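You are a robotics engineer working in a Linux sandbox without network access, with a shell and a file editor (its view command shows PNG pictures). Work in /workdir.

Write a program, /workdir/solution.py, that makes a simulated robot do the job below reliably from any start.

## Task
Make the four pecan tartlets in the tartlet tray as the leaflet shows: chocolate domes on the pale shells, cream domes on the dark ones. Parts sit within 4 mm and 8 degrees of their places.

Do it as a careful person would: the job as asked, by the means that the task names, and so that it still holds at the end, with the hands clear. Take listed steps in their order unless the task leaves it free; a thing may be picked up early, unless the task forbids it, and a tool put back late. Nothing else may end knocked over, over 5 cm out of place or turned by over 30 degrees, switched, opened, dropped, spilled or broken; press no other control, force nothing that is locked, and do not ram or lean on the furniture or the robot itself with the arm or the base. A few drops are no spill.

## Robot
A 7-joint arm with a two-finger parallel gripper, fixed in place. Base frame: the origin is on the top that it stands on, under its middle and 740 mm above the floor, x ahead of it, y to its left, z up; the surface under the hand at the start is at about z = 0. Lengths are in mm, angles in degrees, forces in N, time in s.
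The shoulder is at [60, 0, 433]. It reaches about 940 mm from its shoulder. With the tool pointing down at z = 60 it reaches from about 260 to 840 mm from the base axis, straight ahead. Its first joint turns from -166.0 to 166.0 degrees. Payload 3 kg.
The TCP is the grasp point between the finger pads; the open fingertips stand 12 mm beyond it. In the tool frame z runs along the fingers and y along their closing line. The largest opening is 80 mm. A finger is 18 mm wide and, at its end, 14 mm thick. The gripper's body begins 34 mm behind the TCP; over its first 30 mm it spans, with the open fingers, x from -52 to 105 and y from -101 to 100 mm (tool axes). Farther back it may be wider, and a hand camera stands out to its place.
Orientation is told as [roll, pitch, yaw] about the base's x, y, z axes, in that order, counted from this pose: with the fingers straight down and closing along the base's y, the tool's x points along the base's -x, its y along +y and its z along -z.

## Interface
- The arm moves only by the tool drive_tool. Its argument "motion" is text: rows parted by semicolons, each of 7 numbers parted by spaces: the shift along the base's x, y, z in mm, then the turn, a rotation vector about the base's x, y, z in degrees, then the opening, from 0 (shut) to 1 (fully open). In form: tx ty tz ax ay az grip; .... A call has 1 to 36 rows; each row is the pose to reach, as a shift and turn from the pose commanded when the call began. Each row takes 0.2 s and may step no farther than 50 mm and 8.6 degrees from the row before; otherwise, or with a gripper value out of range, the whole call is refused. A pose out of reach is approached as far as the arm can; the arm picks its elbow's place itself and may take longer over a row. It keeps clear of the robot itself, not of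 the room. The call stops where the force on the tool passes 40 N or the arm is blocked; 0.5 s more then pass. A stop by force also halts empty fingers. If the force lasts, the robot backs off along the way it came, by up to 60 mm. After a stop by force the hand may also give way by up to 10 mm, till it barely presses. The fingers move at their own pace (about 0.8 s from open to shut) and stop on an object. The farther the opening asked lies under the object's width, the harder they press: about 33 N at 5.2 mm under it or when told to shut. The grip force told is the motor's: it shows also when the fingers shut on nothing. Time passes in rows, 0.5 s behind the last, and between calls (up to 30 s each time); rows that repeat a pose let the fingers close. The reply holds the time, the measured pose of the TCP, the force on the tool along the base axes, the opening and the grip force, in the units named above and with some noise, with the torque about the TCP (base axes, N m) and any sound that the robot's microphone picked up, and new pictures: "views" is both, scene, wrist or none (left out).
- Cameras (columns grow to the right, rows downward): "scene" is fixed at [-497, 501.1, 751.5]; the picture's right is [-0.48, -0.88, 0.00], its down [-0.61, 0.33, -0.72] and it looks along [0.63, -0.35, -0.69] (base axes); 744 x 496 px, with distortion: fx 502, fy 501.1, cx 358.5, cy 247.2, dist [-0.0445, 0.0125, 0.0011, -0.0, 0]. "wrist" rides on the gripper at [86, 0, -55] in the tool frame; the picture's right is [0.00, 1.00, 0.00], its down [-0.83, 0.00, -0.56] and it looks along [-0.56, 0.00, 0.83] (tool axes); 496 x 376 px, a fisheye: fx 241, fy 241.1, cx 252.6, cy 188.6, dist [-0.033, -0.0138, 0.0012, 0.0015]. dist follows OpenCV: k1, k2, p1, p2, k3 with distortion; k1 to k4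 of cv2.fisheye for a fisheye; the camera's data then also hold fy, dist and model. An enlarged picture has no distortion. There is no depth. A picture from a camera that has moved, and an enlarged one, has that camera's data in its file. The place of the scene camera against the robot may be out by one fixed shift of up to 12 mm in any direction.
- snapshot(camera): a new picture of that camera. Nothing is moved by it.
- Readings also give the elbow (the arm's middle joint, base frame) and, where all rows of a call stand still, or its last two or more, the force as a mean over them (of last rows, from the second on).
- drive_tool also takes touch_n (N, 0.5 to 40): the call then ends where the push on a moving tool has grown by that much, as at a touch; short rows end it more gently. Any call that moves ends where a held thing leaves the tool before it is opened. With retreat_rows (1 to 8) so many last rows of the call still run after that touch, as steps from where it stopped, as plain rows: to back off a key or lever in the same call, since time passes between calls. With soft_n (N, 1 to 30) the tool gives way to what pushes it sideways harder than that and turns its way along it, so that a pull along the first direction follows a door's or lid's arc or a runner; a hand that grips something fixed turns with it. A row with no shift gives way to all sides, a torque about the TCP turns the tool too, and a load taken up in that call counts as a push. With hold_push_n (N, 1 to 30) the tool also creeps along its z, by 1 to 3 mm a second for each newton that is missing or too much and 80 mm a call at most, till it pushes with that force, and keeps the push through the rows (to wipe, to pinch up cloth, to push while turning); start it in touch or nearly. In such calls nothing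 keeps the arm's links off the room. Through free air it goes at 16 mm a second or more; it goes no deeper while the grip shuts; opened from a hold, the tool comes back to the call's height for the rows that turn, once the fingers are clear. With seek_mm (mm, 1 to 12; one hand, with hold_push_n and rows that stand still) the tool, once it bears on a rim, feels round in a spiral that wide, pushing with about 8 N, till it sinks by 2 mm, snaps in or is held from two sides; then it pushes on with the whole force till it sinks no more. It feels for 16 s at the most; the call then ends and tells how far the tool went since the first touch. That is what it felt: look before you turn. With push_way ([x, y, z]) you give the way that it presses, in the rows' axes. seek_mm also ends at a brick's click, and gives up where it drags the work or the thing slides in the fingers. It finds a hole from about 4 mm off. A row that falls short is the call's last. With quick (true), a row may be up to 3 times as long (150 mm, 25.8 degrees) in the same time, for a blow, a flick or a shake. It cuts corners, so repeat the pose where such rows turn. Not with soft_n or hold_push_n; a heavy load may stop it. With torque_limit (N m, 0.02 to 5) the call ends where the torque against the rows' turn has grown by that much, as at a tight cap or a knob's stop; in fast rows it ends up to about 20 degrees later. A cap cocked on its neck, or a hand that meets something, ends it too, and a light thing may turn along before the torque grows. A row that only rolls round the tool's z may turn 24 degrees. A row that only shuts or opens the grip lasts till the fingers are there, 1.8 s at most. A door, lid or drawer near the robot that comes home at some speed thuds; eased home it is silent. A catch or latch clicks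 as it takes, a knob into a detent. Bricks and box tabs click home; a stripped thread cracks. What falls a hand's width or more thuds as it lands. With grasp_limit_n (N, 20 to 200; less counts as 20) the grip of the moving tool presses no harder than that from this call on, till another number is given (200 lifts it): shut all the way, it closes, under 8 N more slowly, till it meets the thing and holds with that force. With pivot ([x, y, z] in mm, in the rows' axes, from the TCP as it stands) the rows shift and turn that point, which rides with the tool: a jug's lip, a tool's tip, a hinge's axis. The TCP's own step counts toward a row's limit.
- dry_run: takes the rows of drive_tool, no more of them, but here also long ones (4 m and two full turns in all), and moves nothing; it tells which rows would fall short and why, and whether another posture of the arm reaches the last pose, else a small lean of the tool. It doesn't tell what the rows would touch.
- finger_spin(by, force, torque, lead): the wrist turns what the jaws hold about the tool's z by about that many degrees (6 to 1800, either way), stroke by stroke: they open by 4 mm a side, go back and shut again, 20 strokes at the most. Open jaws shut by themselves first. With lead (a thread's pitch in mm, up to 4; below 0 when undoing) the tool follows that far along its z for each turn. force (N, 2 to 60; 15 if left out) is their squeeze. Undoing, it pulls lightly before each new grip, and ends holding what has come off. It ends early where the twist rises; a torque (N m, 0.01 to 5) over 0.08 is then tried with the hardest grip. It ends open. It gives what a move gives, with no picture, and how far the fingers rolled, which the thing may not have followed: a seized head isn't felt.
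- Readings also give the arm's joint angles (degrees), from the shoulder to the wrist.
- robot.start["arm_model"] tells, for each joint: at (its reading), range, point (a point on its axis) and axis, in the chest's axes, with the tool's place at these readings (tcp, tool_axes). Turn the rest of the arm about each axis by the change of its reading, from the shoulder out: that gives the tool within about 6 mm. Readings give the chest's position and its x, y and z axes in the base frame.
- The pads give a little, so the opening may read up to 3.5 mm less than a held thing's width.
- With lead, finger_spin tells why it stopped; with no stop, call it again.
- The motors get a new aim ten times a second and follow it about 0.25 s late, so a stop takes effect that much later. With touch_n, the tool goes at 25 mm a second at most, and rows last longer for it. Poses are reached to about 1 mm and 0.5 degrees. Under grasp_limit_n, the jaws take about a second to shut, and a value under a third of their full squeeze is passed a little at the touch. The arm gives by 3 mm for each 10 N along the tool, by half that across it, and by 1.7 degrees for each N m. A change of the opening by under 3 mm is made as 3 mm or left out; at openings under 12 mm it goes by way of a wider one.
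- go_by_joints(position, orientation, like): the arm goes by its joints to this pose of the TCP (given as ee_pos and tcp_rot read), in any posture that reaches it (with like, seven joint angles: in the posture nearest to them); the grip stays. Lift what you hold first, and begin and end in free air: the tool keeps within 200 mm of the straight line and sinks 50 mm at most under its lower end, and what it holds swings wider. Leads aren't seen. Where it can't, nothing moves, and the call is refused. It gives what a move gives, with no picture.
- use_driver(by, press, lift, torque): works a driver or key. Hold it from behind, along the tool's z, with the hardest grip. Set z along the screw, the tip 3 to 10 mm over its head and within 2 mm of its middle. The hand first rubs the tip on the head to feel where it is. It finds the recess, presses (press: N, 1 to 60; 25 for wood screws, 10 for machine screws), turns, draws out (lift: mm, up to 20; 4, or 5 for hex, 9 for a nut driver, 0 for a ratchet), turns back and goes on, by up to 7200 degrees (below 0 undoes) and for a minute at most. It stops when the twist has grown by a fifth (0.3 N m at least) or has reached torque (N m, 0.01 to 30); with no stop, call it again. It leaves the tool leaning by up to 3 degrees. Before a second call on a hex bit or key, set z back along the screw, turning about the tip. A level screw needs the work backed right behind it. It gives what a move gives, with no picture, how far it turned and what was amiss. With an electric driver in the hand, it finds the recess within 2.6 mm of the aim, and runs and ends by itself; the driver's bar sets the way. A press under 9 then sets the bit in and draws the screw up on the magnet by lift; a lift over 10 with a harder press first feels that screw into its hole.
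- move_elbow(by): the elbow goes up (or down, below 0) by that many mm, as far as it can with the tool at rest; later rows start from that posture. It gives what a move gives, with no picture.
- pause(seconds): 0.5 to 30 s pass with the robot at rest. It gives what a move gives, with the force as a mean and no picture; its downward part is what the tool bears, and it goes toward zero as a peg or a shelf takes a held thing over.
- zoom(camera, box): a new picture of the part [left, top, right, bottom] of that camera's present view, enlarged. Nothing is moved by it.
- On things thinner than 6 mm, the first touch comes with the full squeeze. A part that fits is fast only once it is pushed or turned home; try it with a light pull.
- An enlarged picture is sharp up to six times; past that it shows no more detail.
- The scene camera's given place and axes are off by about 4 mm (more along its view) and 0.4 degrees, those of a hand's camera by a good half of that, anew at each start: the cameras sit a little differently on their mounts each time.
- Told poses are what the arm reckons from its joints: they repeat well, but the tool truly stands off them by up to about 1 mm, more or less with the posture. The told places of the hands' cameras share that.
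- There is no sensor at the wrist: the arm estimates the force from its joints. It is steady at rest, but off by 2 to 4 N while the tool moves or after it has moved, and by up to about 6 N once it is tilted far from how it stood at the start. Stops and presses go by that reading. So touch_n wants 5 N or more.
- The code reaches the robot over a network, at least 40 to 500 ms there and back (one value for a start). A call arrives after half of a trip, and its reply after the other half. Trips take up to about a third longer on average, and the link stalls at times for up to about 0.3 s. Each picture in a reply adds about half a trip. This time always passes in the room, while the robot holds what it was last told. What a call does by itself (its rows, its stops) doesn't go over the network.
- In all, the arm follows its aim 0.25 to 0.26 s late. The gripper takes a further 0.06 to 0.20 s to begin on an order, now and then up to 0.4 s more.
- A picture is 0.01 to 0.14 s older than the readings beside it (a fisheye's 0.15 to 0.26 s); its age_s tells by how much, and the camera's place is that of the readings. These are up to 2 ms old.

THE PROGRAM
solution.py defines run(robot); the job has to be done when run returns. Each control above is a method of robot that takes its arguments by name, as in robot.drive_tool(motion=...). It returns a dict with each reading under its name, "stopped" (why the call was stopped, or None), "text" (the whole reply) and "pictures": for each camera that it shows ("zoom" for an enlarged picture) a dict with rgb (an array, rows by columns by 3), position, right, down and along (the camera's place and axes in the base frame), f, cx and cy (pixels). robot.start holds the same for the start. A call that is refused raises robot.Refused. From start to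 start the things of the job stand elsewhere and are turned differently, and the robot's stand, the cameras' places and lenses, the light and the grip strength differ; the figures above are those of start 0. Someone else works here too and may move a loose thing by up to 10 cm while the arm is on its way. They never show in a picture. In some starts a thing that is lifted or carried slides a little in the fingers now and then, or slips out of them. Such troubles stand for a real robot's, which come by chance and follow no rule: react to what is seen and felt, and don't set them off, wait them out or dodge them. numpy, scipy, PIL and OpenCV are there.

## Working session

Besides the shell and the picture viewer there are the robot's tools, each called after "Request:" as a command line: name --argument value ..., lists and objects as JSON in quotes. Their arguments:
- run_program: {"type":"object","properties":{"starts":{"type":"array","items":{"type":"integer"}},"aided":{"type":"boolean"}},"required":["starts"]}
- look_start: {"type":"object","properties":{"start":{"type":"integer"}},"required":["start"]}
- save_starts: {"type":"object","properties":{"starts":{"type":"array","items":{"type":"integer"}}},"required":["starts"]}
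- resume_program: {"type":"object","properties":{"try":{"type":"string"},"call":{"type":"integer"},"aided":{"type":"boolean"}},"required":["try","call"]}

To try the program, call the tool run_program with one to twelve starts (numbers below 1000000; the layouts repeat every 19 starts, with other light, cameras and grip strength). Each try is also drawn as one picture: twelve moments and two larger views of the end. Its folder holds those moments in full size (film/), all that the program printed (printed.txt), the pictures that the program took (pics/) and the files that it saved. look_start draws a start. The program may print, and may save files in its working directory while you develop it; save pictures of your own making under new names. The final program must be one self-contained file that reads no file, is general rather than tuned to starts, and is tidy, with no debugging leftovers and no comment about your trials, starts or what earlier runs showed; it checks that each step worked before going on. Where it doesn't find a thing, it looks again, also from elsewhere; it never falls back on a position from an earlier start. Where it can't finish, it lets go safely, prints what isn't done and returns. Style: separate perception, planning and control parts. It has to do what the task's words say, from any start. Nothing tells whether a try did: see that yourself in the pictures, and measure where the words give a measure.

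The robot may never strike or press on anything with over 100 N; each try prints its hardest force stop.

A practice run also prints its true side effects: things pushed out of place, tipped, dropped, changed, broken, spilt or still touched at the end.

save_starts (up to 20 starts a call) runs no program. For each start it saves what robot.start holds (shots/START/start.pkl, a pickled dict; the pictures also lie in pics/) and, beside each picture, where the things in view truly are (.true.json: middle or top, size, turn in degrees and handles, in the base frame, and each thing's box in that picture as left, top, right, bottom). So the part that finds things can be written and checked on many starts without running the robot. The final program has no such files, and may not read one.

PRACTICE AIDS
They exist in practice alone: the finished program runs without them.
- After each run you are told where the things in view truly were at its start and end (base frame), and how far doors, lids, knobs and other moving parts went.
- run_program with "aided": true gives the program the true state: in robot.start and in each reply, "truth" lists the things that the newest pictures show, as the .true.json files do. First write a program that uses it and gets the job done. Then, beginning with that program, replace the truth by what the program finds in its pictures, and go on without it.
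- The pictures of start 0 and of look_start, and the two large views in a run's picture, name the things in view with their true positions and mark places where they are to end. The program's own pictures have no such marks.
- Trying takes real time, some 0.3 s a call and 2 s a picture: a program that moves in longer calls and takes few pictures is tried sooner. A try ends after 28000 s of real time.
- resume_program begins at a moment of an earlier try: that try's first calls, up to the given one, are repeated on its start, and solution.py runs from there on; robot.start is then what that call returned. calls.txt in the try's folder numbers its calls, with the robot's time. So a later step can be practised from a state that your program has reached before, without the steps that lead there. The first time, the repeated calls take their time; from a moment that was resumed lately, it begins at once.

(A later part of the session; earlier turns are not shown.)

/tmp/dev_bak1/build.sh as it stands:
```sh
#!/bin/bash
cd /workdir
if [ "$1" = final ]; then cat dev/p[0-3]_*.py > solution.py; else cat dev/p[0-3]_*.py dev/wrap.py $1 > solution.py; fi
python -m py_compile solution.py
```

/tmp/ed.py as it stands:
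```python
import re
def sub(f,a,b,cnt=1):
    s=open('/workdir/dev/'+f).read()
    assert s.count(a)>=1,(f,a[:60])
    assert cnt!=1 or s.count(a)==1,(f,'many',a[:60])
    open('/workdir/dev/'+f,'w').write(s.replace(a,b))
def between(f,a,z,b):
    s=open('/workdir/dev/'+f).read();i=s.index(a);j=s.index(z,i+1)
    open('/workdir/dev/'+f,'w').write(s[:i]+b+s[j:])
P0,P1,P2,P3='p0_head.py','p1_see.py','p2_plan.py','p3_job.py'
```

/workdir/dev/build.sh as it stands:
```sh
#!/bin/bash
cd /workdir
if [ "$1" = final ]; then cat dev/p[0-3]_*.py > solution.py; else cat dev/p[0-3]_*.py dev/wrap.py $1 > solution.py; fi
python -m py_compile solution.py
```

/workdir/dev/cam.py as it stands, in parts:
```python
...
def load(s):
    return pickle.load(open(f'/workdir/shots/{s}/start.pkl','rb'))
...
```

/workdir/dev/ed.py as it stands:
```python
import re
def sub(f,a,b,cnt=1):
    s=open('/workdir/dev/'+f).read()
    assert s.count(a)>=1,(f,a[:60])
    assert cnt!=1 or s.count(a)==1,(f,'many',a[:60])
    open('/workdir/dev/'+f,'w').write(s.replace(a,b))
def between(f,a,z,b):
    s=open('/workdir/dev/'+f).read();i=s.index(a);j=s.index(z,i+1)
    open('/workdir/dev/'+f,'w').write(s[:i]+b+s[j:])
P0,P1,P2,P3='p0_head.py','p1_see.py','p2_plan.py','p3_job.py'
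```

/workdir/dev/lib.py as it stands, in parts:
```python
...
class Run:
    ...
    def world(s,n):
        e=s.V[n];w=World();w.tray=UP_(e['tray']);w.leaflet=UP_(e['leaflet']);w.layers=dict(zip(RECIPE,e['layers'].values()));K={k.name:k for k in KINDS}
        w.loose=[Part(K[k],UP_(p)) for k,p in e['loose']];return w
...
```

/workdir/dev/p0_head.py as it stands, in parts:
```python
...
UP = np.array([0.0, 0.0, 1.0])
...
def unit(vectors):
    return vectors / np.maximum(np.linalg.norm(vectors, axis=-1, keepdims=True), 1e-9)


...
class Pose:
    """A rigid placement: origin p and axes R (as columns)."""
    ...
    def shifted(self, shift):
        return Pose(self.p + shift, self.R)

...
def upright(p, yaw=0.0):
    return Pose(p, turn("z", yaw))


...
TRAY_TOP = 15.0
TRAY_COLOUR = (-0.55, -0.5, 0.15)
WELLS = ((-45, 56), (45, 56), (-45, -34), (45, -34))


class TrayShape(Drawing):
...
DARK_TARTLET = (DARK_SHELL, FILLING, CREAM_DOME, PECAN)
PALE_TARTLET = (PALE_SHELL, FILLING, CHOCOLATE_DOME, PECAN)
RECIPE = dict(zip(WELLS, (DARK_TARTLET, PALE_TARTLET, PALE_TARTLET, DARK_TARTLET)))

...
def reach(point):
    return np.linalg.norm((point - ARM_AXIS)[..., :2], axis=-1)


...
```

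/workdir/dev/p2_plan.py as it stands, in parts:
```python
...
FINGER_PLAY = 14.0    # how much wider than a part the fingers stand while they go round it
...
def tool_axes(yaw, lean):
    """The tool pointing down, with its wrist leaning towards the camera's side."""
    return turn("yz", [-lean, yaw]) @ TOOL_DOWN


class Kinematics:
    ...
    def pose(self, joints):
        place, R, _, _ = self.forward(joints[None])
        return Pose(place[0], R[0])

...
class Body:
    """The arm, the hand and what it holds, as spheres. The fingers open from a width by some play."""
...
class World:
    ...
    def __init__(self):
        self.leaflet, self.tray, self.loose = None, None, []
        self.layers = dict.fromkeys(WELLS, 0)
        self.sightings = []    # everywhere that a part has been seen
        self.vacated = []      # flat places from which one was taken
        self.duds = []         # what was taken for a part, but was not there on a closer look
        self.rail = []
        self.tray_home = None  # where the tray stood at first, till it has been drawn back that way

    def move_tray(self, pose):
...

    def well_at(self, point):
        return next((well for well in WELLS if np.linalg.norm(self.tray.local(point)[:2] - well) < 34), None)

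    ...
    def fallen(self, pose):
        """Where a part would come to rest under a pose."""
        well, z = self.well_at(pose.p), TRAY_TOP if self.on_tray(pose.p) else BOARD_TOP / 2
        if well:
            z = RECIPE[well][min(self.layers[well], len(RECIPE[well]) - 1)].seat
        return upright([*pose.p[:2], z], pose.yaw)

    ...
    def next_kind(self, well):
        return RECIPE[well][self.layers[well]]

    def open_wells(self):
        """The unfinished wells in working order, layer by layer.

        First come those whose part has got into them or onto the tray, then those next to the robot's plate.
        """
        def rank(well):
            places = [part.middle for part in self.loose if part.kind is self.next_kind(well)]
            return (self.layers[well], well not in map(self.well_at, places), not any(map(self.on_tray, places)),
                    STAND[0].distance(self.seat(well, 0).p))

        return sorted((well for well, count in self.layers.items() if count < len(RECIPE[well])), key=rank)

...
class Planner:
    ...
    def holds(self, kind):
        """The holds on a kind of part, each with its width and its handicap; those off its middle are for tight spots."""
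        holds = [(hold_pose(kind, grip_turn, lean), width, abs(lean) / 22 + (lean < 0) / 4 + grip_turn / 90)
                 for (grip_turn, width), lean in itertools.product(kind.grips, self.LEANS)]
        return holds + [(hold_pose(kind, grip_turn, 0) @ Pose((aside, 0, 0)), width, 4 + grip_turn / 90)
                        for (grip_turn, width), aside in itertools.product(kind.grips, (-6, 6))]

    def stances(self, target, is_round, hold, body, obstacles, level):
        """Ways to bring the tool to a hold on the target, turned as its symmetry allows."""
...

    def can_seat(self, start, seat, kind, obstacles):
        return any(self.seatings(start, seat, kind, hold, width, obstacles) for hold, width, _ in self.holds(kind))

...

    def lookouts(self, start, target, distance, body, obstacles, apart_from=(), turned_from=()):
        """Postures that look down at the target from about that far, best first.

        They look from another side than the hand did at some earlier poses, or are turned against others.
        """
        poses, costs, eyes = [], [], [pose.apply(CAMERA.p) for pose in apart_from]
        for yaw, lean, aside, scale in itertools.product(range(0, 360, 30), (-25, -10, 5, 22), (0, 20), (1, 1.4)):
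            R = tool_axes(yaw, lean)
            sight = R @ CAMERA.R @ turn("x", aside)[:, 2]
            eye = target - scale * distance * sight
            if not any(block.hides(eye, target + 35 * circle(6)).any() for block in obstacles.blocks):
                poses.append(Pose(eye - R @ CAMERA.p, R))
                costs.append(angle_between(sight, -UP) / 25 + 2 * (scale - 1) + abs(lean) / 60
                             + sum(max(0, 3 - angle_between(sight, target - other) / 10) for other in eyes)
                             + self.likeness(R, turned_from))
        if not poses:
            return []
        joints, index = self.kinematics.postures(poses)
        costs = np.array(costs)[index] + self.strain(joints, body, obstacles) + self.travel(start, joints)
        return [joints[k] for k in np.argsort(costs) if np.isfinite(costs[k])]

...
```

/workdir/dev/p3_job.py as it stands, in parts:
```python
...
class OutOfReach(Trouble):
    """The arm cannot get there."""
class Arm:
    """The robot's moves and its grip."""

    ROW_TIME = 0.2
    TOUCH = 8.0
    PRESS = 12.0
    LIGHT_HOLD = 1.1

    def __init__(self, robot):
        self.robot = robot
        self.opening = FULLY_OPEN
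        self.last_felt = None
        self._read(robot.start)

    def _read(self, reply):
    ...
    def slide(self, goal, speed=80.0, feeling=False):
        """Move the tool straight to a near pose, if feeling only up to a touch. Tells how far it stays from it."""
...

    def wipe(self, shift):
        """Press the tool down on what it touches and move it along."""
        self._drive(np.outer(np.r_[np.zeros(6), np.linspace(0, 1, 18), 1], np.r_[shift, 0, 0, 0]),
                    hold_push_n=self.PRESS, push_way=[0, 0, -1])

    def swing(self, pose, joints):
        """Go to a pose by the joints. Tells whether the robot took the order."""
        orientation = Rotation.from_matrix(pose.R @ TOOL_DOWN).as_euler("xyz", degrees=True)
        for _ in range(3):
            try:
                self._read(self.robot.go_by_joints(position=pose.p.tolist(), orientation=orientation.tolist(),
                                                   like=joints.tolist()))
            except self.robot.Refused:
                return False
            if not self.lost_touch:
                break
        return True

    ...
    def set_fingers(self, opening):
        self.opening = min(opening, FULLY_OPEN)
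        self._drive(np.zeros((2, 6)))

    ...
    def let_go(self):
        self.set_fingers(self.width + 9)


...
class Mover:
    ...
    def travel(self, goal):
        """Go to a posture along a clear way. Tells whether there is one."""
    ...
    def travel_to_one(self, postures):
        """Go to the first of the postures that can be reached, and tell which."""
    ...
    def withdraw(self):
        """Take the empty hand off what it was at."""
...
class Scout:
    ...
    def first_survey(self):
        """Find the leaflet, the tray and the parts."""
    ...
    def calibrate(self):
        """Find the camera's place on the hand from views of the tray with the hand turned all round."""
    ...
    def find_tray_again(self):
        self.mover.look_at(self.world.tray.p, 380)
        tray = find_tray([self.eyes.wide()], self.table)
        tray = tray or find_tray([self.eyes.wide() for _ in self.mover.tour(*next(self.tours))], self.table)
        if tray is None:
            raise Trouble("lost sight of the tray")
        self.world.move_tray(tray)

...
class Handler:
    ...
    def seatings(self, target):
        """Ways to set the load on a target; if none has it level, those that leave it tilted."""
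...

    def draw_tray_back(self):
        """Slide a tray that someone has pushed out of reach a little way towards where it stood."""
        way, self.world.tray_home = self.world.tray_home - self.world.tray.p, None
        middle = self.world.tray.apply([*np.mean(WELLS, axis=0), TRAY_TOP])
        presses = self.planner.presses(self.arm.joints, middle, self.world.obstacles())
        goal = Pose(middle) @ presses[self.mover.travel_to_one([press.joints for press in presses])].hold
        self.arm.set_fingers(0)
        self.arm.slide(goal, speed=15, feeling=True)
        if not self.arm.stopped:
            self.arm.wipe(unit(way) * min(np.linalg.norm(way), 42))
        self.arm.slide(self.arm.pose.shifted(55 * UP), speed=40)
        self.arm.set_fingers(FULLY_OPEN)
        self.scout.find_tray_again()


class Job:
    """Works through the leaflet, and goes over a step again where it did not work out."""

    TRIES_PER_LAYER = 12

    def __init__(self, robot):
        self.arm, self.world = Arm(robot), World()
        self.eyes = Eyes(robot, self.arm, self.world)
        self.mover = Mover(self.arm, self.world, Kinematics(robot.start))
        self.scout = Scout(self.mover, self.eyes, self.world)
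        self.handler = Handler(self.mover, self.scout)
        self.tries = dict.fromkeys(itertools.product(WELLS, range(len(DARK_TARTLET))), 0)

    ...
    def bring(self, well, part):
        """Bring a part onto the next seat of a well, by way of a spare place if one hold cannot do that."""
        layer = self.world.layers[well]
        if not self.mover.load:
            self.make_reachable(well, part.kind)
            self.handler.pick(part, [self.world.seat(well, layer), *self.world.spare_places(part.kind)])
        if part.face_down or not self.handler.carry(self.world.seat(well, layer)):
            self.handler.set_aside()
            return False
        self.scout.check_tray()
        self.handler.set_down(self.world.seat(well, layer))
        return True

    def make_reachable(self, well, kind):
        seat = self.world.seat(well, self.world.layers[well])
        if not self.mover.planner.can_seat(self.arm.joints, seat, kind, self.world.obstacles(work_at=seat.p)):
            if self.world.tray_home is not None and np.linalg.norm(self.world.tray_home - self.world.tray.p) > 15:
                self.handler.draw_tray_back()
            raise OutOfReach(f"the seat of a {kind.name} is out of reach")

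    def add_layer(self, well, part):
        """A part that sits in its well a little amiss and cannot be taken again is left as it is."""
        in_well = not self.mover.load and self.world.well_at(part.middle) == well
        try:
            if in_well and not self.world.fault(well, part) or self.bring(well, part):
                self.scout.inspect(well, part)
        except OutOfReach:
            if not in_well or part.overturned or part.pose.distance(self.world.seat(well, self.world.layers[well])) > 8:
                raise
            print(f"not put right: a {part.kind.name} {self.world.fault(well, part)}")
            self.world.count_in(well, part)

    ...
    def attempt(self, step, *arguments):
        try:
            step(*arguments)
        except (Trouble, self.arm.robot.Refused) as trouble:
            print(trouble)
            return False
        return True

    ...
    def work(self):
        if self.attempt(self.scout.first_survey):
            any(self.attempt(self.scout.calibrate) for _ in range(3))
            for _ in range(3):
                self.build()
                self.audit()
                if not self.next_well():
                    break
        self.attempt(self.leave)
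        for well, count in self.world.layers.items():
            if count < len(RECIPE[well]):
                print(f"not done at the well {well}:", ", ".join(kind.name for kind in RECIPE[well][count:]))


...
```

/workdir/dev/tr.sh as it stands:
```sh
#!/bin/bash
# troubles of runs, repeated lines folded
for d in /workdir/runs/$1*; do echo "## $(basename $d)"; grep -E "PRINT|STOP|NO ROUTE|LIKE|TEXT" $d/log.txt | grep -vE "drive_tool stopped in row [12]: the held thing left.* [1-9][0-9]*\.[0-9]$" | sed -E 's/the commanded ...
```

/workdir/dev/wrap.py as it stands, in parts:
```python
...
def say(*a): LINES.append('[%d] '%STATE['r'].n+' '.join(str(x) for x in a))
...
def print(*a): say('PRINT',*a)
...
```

```bash
cd /workdir/dev; cat > /tmp/e.py <<'EOF'
import sys; sys.path.insert(0,'/workdir/dev')
from ed import *
sub(P3,"    PRESS = 12.0\n","")
between(P3,"    def wipe(self, shift):","    def swing(self","")
between(P3,"    def draw_tray_back(self):","class Job:",'''    def slide_tray(self, shift):
        """Slide the tray over the table, with the fingers in two of its empty wells."""
        pinches = self.planner.pinches(self.arm.joints, self.world.bridges(), self.world.obstacles())
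        goal = pinches[self.mover.travel_to_one([pinch.joints for pinch in pinches])].hold
        self.arm.opening = BRIDGE_WIDTH + FINGER_PLAY
        self.arm.slide(goal)
        if self.arm.slide(goal.shifted(-7.5 * UP), speed=10, feeling=True) < 2.5:
            self.arm.set_fingers(BRIDGE_WIDTH)
            self.arm.slide(self.arm.pose.shifted(shift), speed=20)
            self.arm.let_go()
        self.mover.withdraw()
        self.scout.find_tray_again()


''')
between(P3,"    def make_reachable(self","    def add_layer(",'''    def tend_tray(self):
        """Draw the tray a little back if someone has pushed it to where a seat is out of reach."""
        way = self.world.tray_home - self.world.tray.p
        if np.linalg.norm(way) > 15:
            if not self.mover.planner.can_fill(self.arm.joints, self.world):
                self.attempt(self.handler.slide_tray, unit(way) * min(np.linalg.norm(way), 42))
            self.world.tray_home = self.world.tray.p

''')
sub(P3,"""            self.make_reachable(well, part.kind)
""","""            self.tend_tray()
            if not self.mover.planner.can_seat(self.arm.joints, self.world, well):
                raise OutOfReach(f"the seat of a {part.kind.name} is out of reach")
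""")
between(P2,"    def can_seat(self","    def lookouts(",'''    def can_seat(self, start, world, well):
        """Whether any hold lets the next layer of a well be set down."""
        seat, kind = world.seat(well, world.layers[well]), world.next_kind(well)
        obstacles = world.obstacles(work_at=seat.p)
        return any(self.seatings(start, seat, kind, hold, width, obstacles) for hold, width, _ in self.holds(kind))

    def can_fill(self, start, world):
        """Whether that goes for all layers of all wells."""
        return all(self.can_seat(start, world.foreseen(layer), well) for well in WELLS for layer in range(LAYERS))

    def pinches(self, start, bridges, obstacles):
        """Ways to bring the fingertips just over two wells, on either side of a bridge, best first."""
        body, pinches = Body(self.kinematics, BRIDGE_WIDTH, FINGER_PLAY), []
        for bridge, lean in itertools.product(bridges, (0, 15, -15, 28)):
            R = tool_axes(0, lean)
            hold = Pose(R @ [0, 0, -12] + (2 + 9 * abs(R[2, 0])) * UP, R)
            pinches += [replace(pinch, hold=bridge @ pinch.hold, cost=pinch.cost + abs(lean) / 10)
                        for pinch in self.stances(bridge, False, hold, body, obstacles, 65)]
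        return sorted(pinches, key=lambda pinch: pinch.cost + self.travel(start, pinch.joints))

''')
sub(P2,"        self.tray_home = None  # where the tray stood at first, till it has been drawn back that way\n","        self.tray_home = None  # where the tray stood before anyone pushed it\n")
sub(P2,"    def well_at(self, point):",'''    def foreseen(self, count):
        """The world as it will be with that many layers in each well."""
        later = copy.copy(self)
        later.layers, later.loose = dict.fromkeys(WELLS, count), []
        return later

    def bridges(self):
        """The stretches of the tray's top between two empty wells, each with its y from the one to the other."""
        empty = [np.array(well) for well in WELLS if not self.layers[well]]
        return [self.tray @ upright([*(a + b) / 2, TRAY_TOP], 90 * (a[1] == b[1]))
                for a, b in itertools.combinations(empty, 2) if any(a == b)]

    def well_at(self, point):''')
sub(P0,"WELLS = ((-45, 56), (45, 56), (-45, -34), (45, -34))\n","WELLS = ((-45, 56), (45, 56), (-45, -34), (45, -34))\nBRIDGE_WIDTH = 41.0  # as two fingers feel it that stand in neighbouring wells\n")
sub(P0,"RECIPE = dict(zip(","LAYERS = len(DARK_TARTLET)\nRECIPE = dict(zip(")
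sub(P3,"range(len(DARK_TARTLET))","range(LAYERS)")
sub(P3,"if count < len(RECIPE[well]):","if count < LAYERS:")
sub(P2,"len(RECIPE[well]) - 1","LAYERS - 1")
sub(P2,"if count < len(RECIPE[well]))","if count < LAYERS)")
EOF
python /tmp/e.py; cat > x_draw.py <<'EOF'
STATE['cap']=200
def _work(self):
    S,H,W=self.scout,self.handler,self.world
    S.first_survey();S.calibrate()
    TT=lambda:[(np.round(t['centre']),t['yaw']) for t in STATE['r'].truth or [] if t['name']=='tartlet tray']
    t=time.process_time();say('PRINT can_fill',self.mover.planner.can_fill(self.arm.joints,W),time.process_time()-t)
    for way in([-40,0,0],[42,0,0],[0,30,0]):
        say('PRINT before',W.tray.p,W.tray.yaw,TT());self.attempt(H.slide_tray,np.array(way,float));say('PRINT after',W.tray.p,W.tray.yaw,TT())
    self.attempt(self.leave)
Job.work=_work
EOF
./build.sh dev/x_draw.py
```

```text
(no output)
```

Request:
run_program --starts '[1,7]' --aided true

```text
start 1: the program ran to its end; ended at 135 s after 81 calls; force stops 0; side effects: none; picture: runs/040_start1/film.png
truly, at the start (base frame, mm): tartlet tray middle [328.0, 4.0, 8.0], turned -130.0 degrees; plain tartlet shell middle [641.0, 268.0, 16.0], turned 43.0 degrees; pecan filling disc middle [808.0, 275.0, 8.0], turned -112.0 degrees; chocolate dome middle [77.0, -459.0, 12.0], turned 165.0 degrees; pecan half middle [153.0, -146.0, 19.0], turned -129.0 degrees; cocoa tartlet shell middle [349.0, 249.0, 10.0], turned 0.0 degrees; pecan filling disc middle [416.0, 353.0, 8.0], turned -152.0 degrees; bourbon cream dome middle [279.0, -237.0, 12.0], turned 28.0 degrees; pecan half middle [102.0, -201.0, 19.0], turned -137.0 degrees; cocoa tartlet shell middle [477.0, 115.0, 16.0], turned -104.0 degrees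; pecan filling disc middle [579.0, -13.0, 8.0], turned -148.0 degrees; bourbon cream dome middle [216.0, -297.0, 13.0], turned 92.0 degrees; plain tartlet shell middle [536.0, 224.0, 16.0], turned 38.0 degrees; pecan filling disc middle [600.0, 173.0, 14.0], turned 171.0 degrees; chocolate dome middle [95.0, -341.0, 15.0], turned 57.0 degrees; pecan half middle [1.0, -311.0, 19.0], turned -137.0 degrees
truly, at the end (base frame, mm): tartlet tray middle [324.0, 32.0, 8.0], turned -130.0 degrees; plain tartlet shell middle [641.0, 268.0, 16.0], turned 43.0 degrees; pecan filling disc middle [808.0, 275.0, 8.0], turned -112.0 degrees; chocolate dome middle [77.0, -459.0, 12.0], turned 165.0 degrees; pecan half middle [153.0, -146.0, 19.0], turned -129.0 degrees; cocoa tartlet shell middle [349.0, 249.0, 10.0], turned 0.0 degrees; pecan filling disc middle [416.0, 353.0, 8.0], turned -152.0 degrees; bourbon cream dome middle [279.0, -237.0, 12.0], turned 28.0 degrees; pecan half middle [102.0, -201.0, 19.0], turned -137.0 degrees; cocoa tartlet shell middle [477.0, 115.0, 16.0], turned -104.0 degrees; pecan filling disc middle [579.0, -13.0, 8.0], turned -148.0 degrees; bourbon cream dome middle [216.0, -297.0, 13.0], turned 92.0 degrees; pecan half middle [52.0, -256.0, 19.0], turned -129.0 degrees; plain tartlet shell middle [536.0, 224.0, 16.0], turned 38.0 degrees; pecan filling disc middle [600.0, 173.0, 14.0], turned 171.0 degrees; chocolate dome middle [95.0, -341.0, 15.0], turned 57.0 degrees
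TRUE - - - - | - - - - | - - - - | - - - -
calls 81 real 53 cpu 11 layers [0, 0, 0, 0] troubles 7

start 7: the program ran to its end; ended at 118 s after 77 calls; force stops 0; side effects: none; picture: runs/040_start7/film.png
truly, at the start (base frame, mm): tartlet tray middle [274.0, 28.0, 8.0], turned -87.0 degrees; plain tartlet shell middle [447.0, 536.0, 10.0], turned -165.0 degrees; pecan filling disc middle [133.0, 517.0, 11.0], turned 113.0 degrees; chocolate dome middle [117.0, -481.0, 9.0], turned 133.0 degrees; pecan half middle [204.0, -153.0, 19.0], turned -88.0 degrees; cocoa tartlet shell middle [101.0, 290.0, 14.0], turned 89.0 degrees; pecan filling disc middle [385.0, 253.0, 8.0], turned 106.0 degrees; bourbon cream dome middle [522.0, -326.0, 9.0], turned -162.0 degrees; pecan half middle [202.0, -228.0, 19.0], turned -96.0 degrees; cocoa tartlet shell middle [255.0, 314.0, 16.0], turned -176.0 degrees; pecan filling disc middle [363.0, 418.0, 8.0], turned 98.0 degrees; bourbon cream dome middle [433.0, -243.0, 9.0], turned -21.0 degrees; pecan half middle [199.0, -302.0, 19.0], turned -88.0 degrees; plain tartlet shell middle [191.0, 189.0, 16.0], turned 66.0 degrees; pecan filling disc middle [226.0, 461.0, 14.0], turned 132.0 degrees; chocolate dome middle [352.0, -330.0, 13.0], turned -130.0 degrees
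truly, at the end (base frame, mm): tartlet tray middle [278.0, 47.0, 8.0], turned -80.0 degrees; plain tartlet shell middle [447.0, 536.0, 10.0], turned -165.0 degrees; pecan filling disc middle [133.0, 517.0, 11.0], turned 113.0 degrees; chocolate dome middle [117.0, -481.0, 9.0], turned 133.0 degrees; pecan half middle [204.0, -153.0, 19.0], turned -88.0 degrees; cocoa tartlet shell middle [101.0, 290.0, 14.0], turned 89.0 degrees; pecan filling disc middle [385.0, 253.0, 8.0], turned 106.0 degrees; bourbon cream dome middle [522.0, -326.0, 9.0], turned -162.0 degrees; pecan half middle [202.0, -228.0, 19.0], turned -96.0 degrees; cocoa tartlet shell middle [255.0, 314.0, 16.0], turned -176.0 degrees; pecan filling disc middle [363.0, 418.0, 8.0], turned 98.0 degrees; bourbon cream dome middle [433.0, -243.0, 9.0], turned -21.0 degrees; pecan half middle [199.0, -302.0, 19.0], turned -88.0 degrees; plain tartlet shell middle [191.0, 189.0, 16.0], turned 66.0 degrees; pecan filling disc middle [226.0, 461.0, 14.0], turned 132.0 degrees; chocolate dome middle [352.0, -330.0, 13.0], turned -130.0 degrees
TRUE - - - - | - - - - | - - - - | - - - -
calls 77 real 50 cpu 11 layers [0, 0, 0, 0] troubles 7
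```

```bash
cd /workdir; dev/tr.sh 040 200 20; python - <<'EOF'
import pickle,numpy as np
for d in ('040_start1','040_start7'):
    L=pickle.load(open(f'/workdir/runs/{d}/log.pkl','rb'))
    for e in L:
        if e['t']=='call' and e['k']=='drive_tool' and e['n']>30: r=e['r'];print(e['n'],r['ee_pos'],r['tcp_rot'],r['wrist_force'],r['gripper_width'],r['grip_force'],r['stopped'])
EOF
```

```text
## 040_start1
[37] PRINT can_fill True 0.677740687
[37] PRINT before [327.8   3.8   0. ] -130.4534563397695 [(array([328.,   4.,   8.]), -130.0)]
[51] PRINT after [289.    5.1   0. ] -132.04599666045553 [(array([290.,   5.,   8.]), -132.0)]
[51] PRINT before [289.    5.1   0. ] -132.04599666045553 [(array([290.,   5.,   8.]), -132.0)]
[65] PRINT after [325.7   4.4   0. ] -131.7121731891502 [(array([327.,   5.,   8.]), -131.0)]
[65] PRINT before [325.7   4.4   0. ] -131.7121731891502 [(array([327.,   5.,   8.]), -131.0)]
[79] PRINT after [323.1  31.1   0. ] -129.89759485082806 [(array([324.,  32.,   8.]), -130.0)]
## 040_start7
[34] PRINT can_fill True 0.7774519679999994
[34] PRINT before [274.3  27.6   0. ] -86.51422161207034 [(array([274.,  28.,   8.]), -87.0)]
[49] PRINT after [240.5  28.6   0. ] -86.60605873000503 [(array([240.,  29.,   8.]), -87.0)]
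[49] PRINT before [240.5  28.6   0. ] -86.60605873000503 [(array([240.,  29.,   8.]), -87.0)]
[63] PRINT after [278.2  29.3   0. ] -87.69736867525785 [(array([278.,  29.,   8.]), -88.0)]
[63] PRINT before [278.2  29.3   0. ] -87.69736867525785 [(array([278.,  29.,   8.]), -88.0)]
[75] PRINT after [278.   47.1   0. ] -80.22137461712177 [(array([278.,  47.,   8.]), -80.0)]
40 [307.0, -38.4, 29.3] [0.2, -0.2, 49.6] [-0.3, 1.5, 0.1] 55.0 0.1 None
41 [306.8, -37.1, 21.6] [0.2, -0.2, 49.6] [-0.2, 1.3, -0.4] 55.0 0.0 None
42 [307.1, -37.5, 21.9] [-0.3, -0.1, 49.7] [1.6, -0.8, 0.3] 41.3 1.2 None
43 [267.6, -36.5, 22.7] [-0.3, -0.1, 49.2] [5.9, 2.8, 7.4] 40.6 12.4 None
44 [267.7, -36.4, 22.8] [-0.2, 0.0, 49.0] [0.7, 0.5, 0.8] 49.9 0.0 None
45 [267.4, -37.2, 57.5] [-0.2, -0.1, 49.5] [0.5, -0.5, -0.3] 49.9 0.1 None
46 [267.4, -37.2, 57.5] [-0.2, -0.1, 49.5] [0.5, -0.4, -0.3] 80.0 0.0 None
55 [330.6, -32.5, 29.3] [0.1, -0.1, -41.9] [1.5, 1.6, 0.5] 55.0 0.0 None
56 [330.1, -32.0, 21.2] [-0.1, 0.2, -42.2] [1.0, 1.9, 1.4] 55.0 0.0 None
57 [331.3, -32.1, 22.0] [0.0, 0.2, -42.2] [2.3, 1.0, 2.7] 40.6 14.8 stopped in row 2: the held thing left the tool; the commanded pose is now the measured one
58 [370.6, -32.4, 24.0] [-0.4, 0.3, -42.1] [-6.9, 0.9, 8.5] 39.4 9.6 None
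59 [370.4, -32.4, 24.2] [-0.5, 0.3, -42.0] [-0.4, 1.0, 0.7] 48.4 0.0 None
60 [372.7, -32.2, 57.0] [0.0, 0.1, -42.1] [1.8, 1.8, 0.2] 48.4 0.1 None
61 [372.7, -32.2, 56.9] [0.0, 0.1, -42.1] [1.9, 1.7, 0.2] 80.0 0.0 None
69 [367.4, -32.4, 29.0] [-0.3, -0.1, -41.7] [-0.2, 1.4, 0.3] 55.0 0.2 None
70 [367.3, -33.6, 21.2] [0.1, 0.2, -41.8] [0.2, 1.7, 0.1] 55.0 0.0 None
71 [368.1, -32.8, 21.5] [0.2, 0.1, -41.8] [1.8, 3.5, 0.7] 41.3 1.1 None
72 [367.1, -4.1, 23.7] [-0.2, 0.0, -40.9] [-0.3, -3.0, 8.1] 39.4 30.8 None
73 [367.2, -4.2, 24.1] [-0.2, 0.0, -40.9] [0.7, 0.3, -0.2] 49.1 0.1 None
74 [367.2, -2.9, 56.2] [0.1, 0.1, -41.7] [0.9, 0.9, 0.9] 49.1 0.1 None
75 [367.2, -3.0, 56.2] [0.1, 0.1, -41.7] [0.9, 1.0, 1.0] 80.0 0.0 None
38 [329.8, 31.0, 29.4] [-0.1, 0.1, 3.4] [0.4, 0.5, 0.5] 55.0 0.0 None
39 [330.6, 31.4, 21.1] [0.0, 0.1, 3.4] [-0.2, 0.9, 0.6] 55.0 0.0 None
40 [330.6, 31.4, 21.2] [0.0, -0.3, 3.8] [0.2, 1.2, 0.8] 41.2 0.7 None
41 [292.8, 32.0, 23.1] [0.1, -0.5, 3.8] [6.0, 1.8, 6.5] 42.1 2.4 None
42 [292.8, 32.0, 23.2] [0.0, -0.3, 3.8] [0.0, 1.5, 0.7] 51.0 0.0 None
43 [290.4, 30.8, 57.9] [0.0, -0.3, 3.7] [1.1, -1.8, 0.6] 51.0 0.1 None
44 [290.4, 30.8, 57.9] [0.0, -0.3, 3.7] [1.1, -1.7, 0.7] 79.9 0.0 None
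53 [296.3, 31.8, 29.2] [0.0, 0.1, -176.6] [0.7, 1.0, 0.4] 54.9 0.0 None
54 [296.5, 32.2, 21.3] [0.1, -0.3, -176.6] [0.6, 1.1, 1.6] 54.9 0.0 None
55 [296.5, 32.5, 21.3] [0.0, -0.3, -176.6] [0.5, 2.9, 2.2] 41.3 0.6 None
56 [337.0, 31.7, 23.2] [0.1, -0.4, -176.6] [-7.5, -1.1, 8.0] 42.1 2.4 None
57 [336.9, 31.5, 23.5] [0.1, -0.3, -176.6] [-0.8, 0.0, 0.1] 51.0 0.0 None
58 [338.9, 32.1, 57.1] [0.1, -0.3, -176.6] [1.4, 1.2, 0.8] 51.0 0.1 None
59 [338.9, 32.1, 57.0] [0.1, -0.3, -176.6] [1.4, 1.2, 0.8] 79.9 0.1 None
66 [336.8, 31.8, 31.1] [0.0, 15.0, 2.4] [1.2, 0.0, 1.3] 54.9 0.0 None
67 [337.3, 32.3, 23.5] [0.0, 15.0, 2.4] [1.7, 0.9, 0.3] 54.9 0.1 None
68 [337.3, 32.2, 23.5] [0.0, 15.0, 2.3] [1.8, 0.5, 0.4] 41.0 0.0 None
69 [338.1, 60.1, 24.9] [-0.4, 15.0, 1.9] [1.3, -7.1, 9.9] 42.6 3.0 None
70 [338.0, 60.1, 25.0] [-0.5, 15.0, 2.0] [2.0, -1.0, 1.9] 51.2 0.1 None
71 [337.9, 62.2, 59.9] [0.0, 15.1, 2.1] [0.8, -0.4, 0.2] 51.2 0.3 None
72 [337.9, 62.2, 59.9] [0.0, 15.1, 2.1] [0.7, -0.4, 0.3] 79.9 0.1 None
```

```bash
cd /workdir; dev/build.sh; mkdir -p bak/b; cp dev/p[0-3]*.py dev/wrap.py bak/b/; df -h . | tail -1; du -sh runs
```

```text
/dev/vda        252G  4.5G   77G   6% /
3.0G	runs
```

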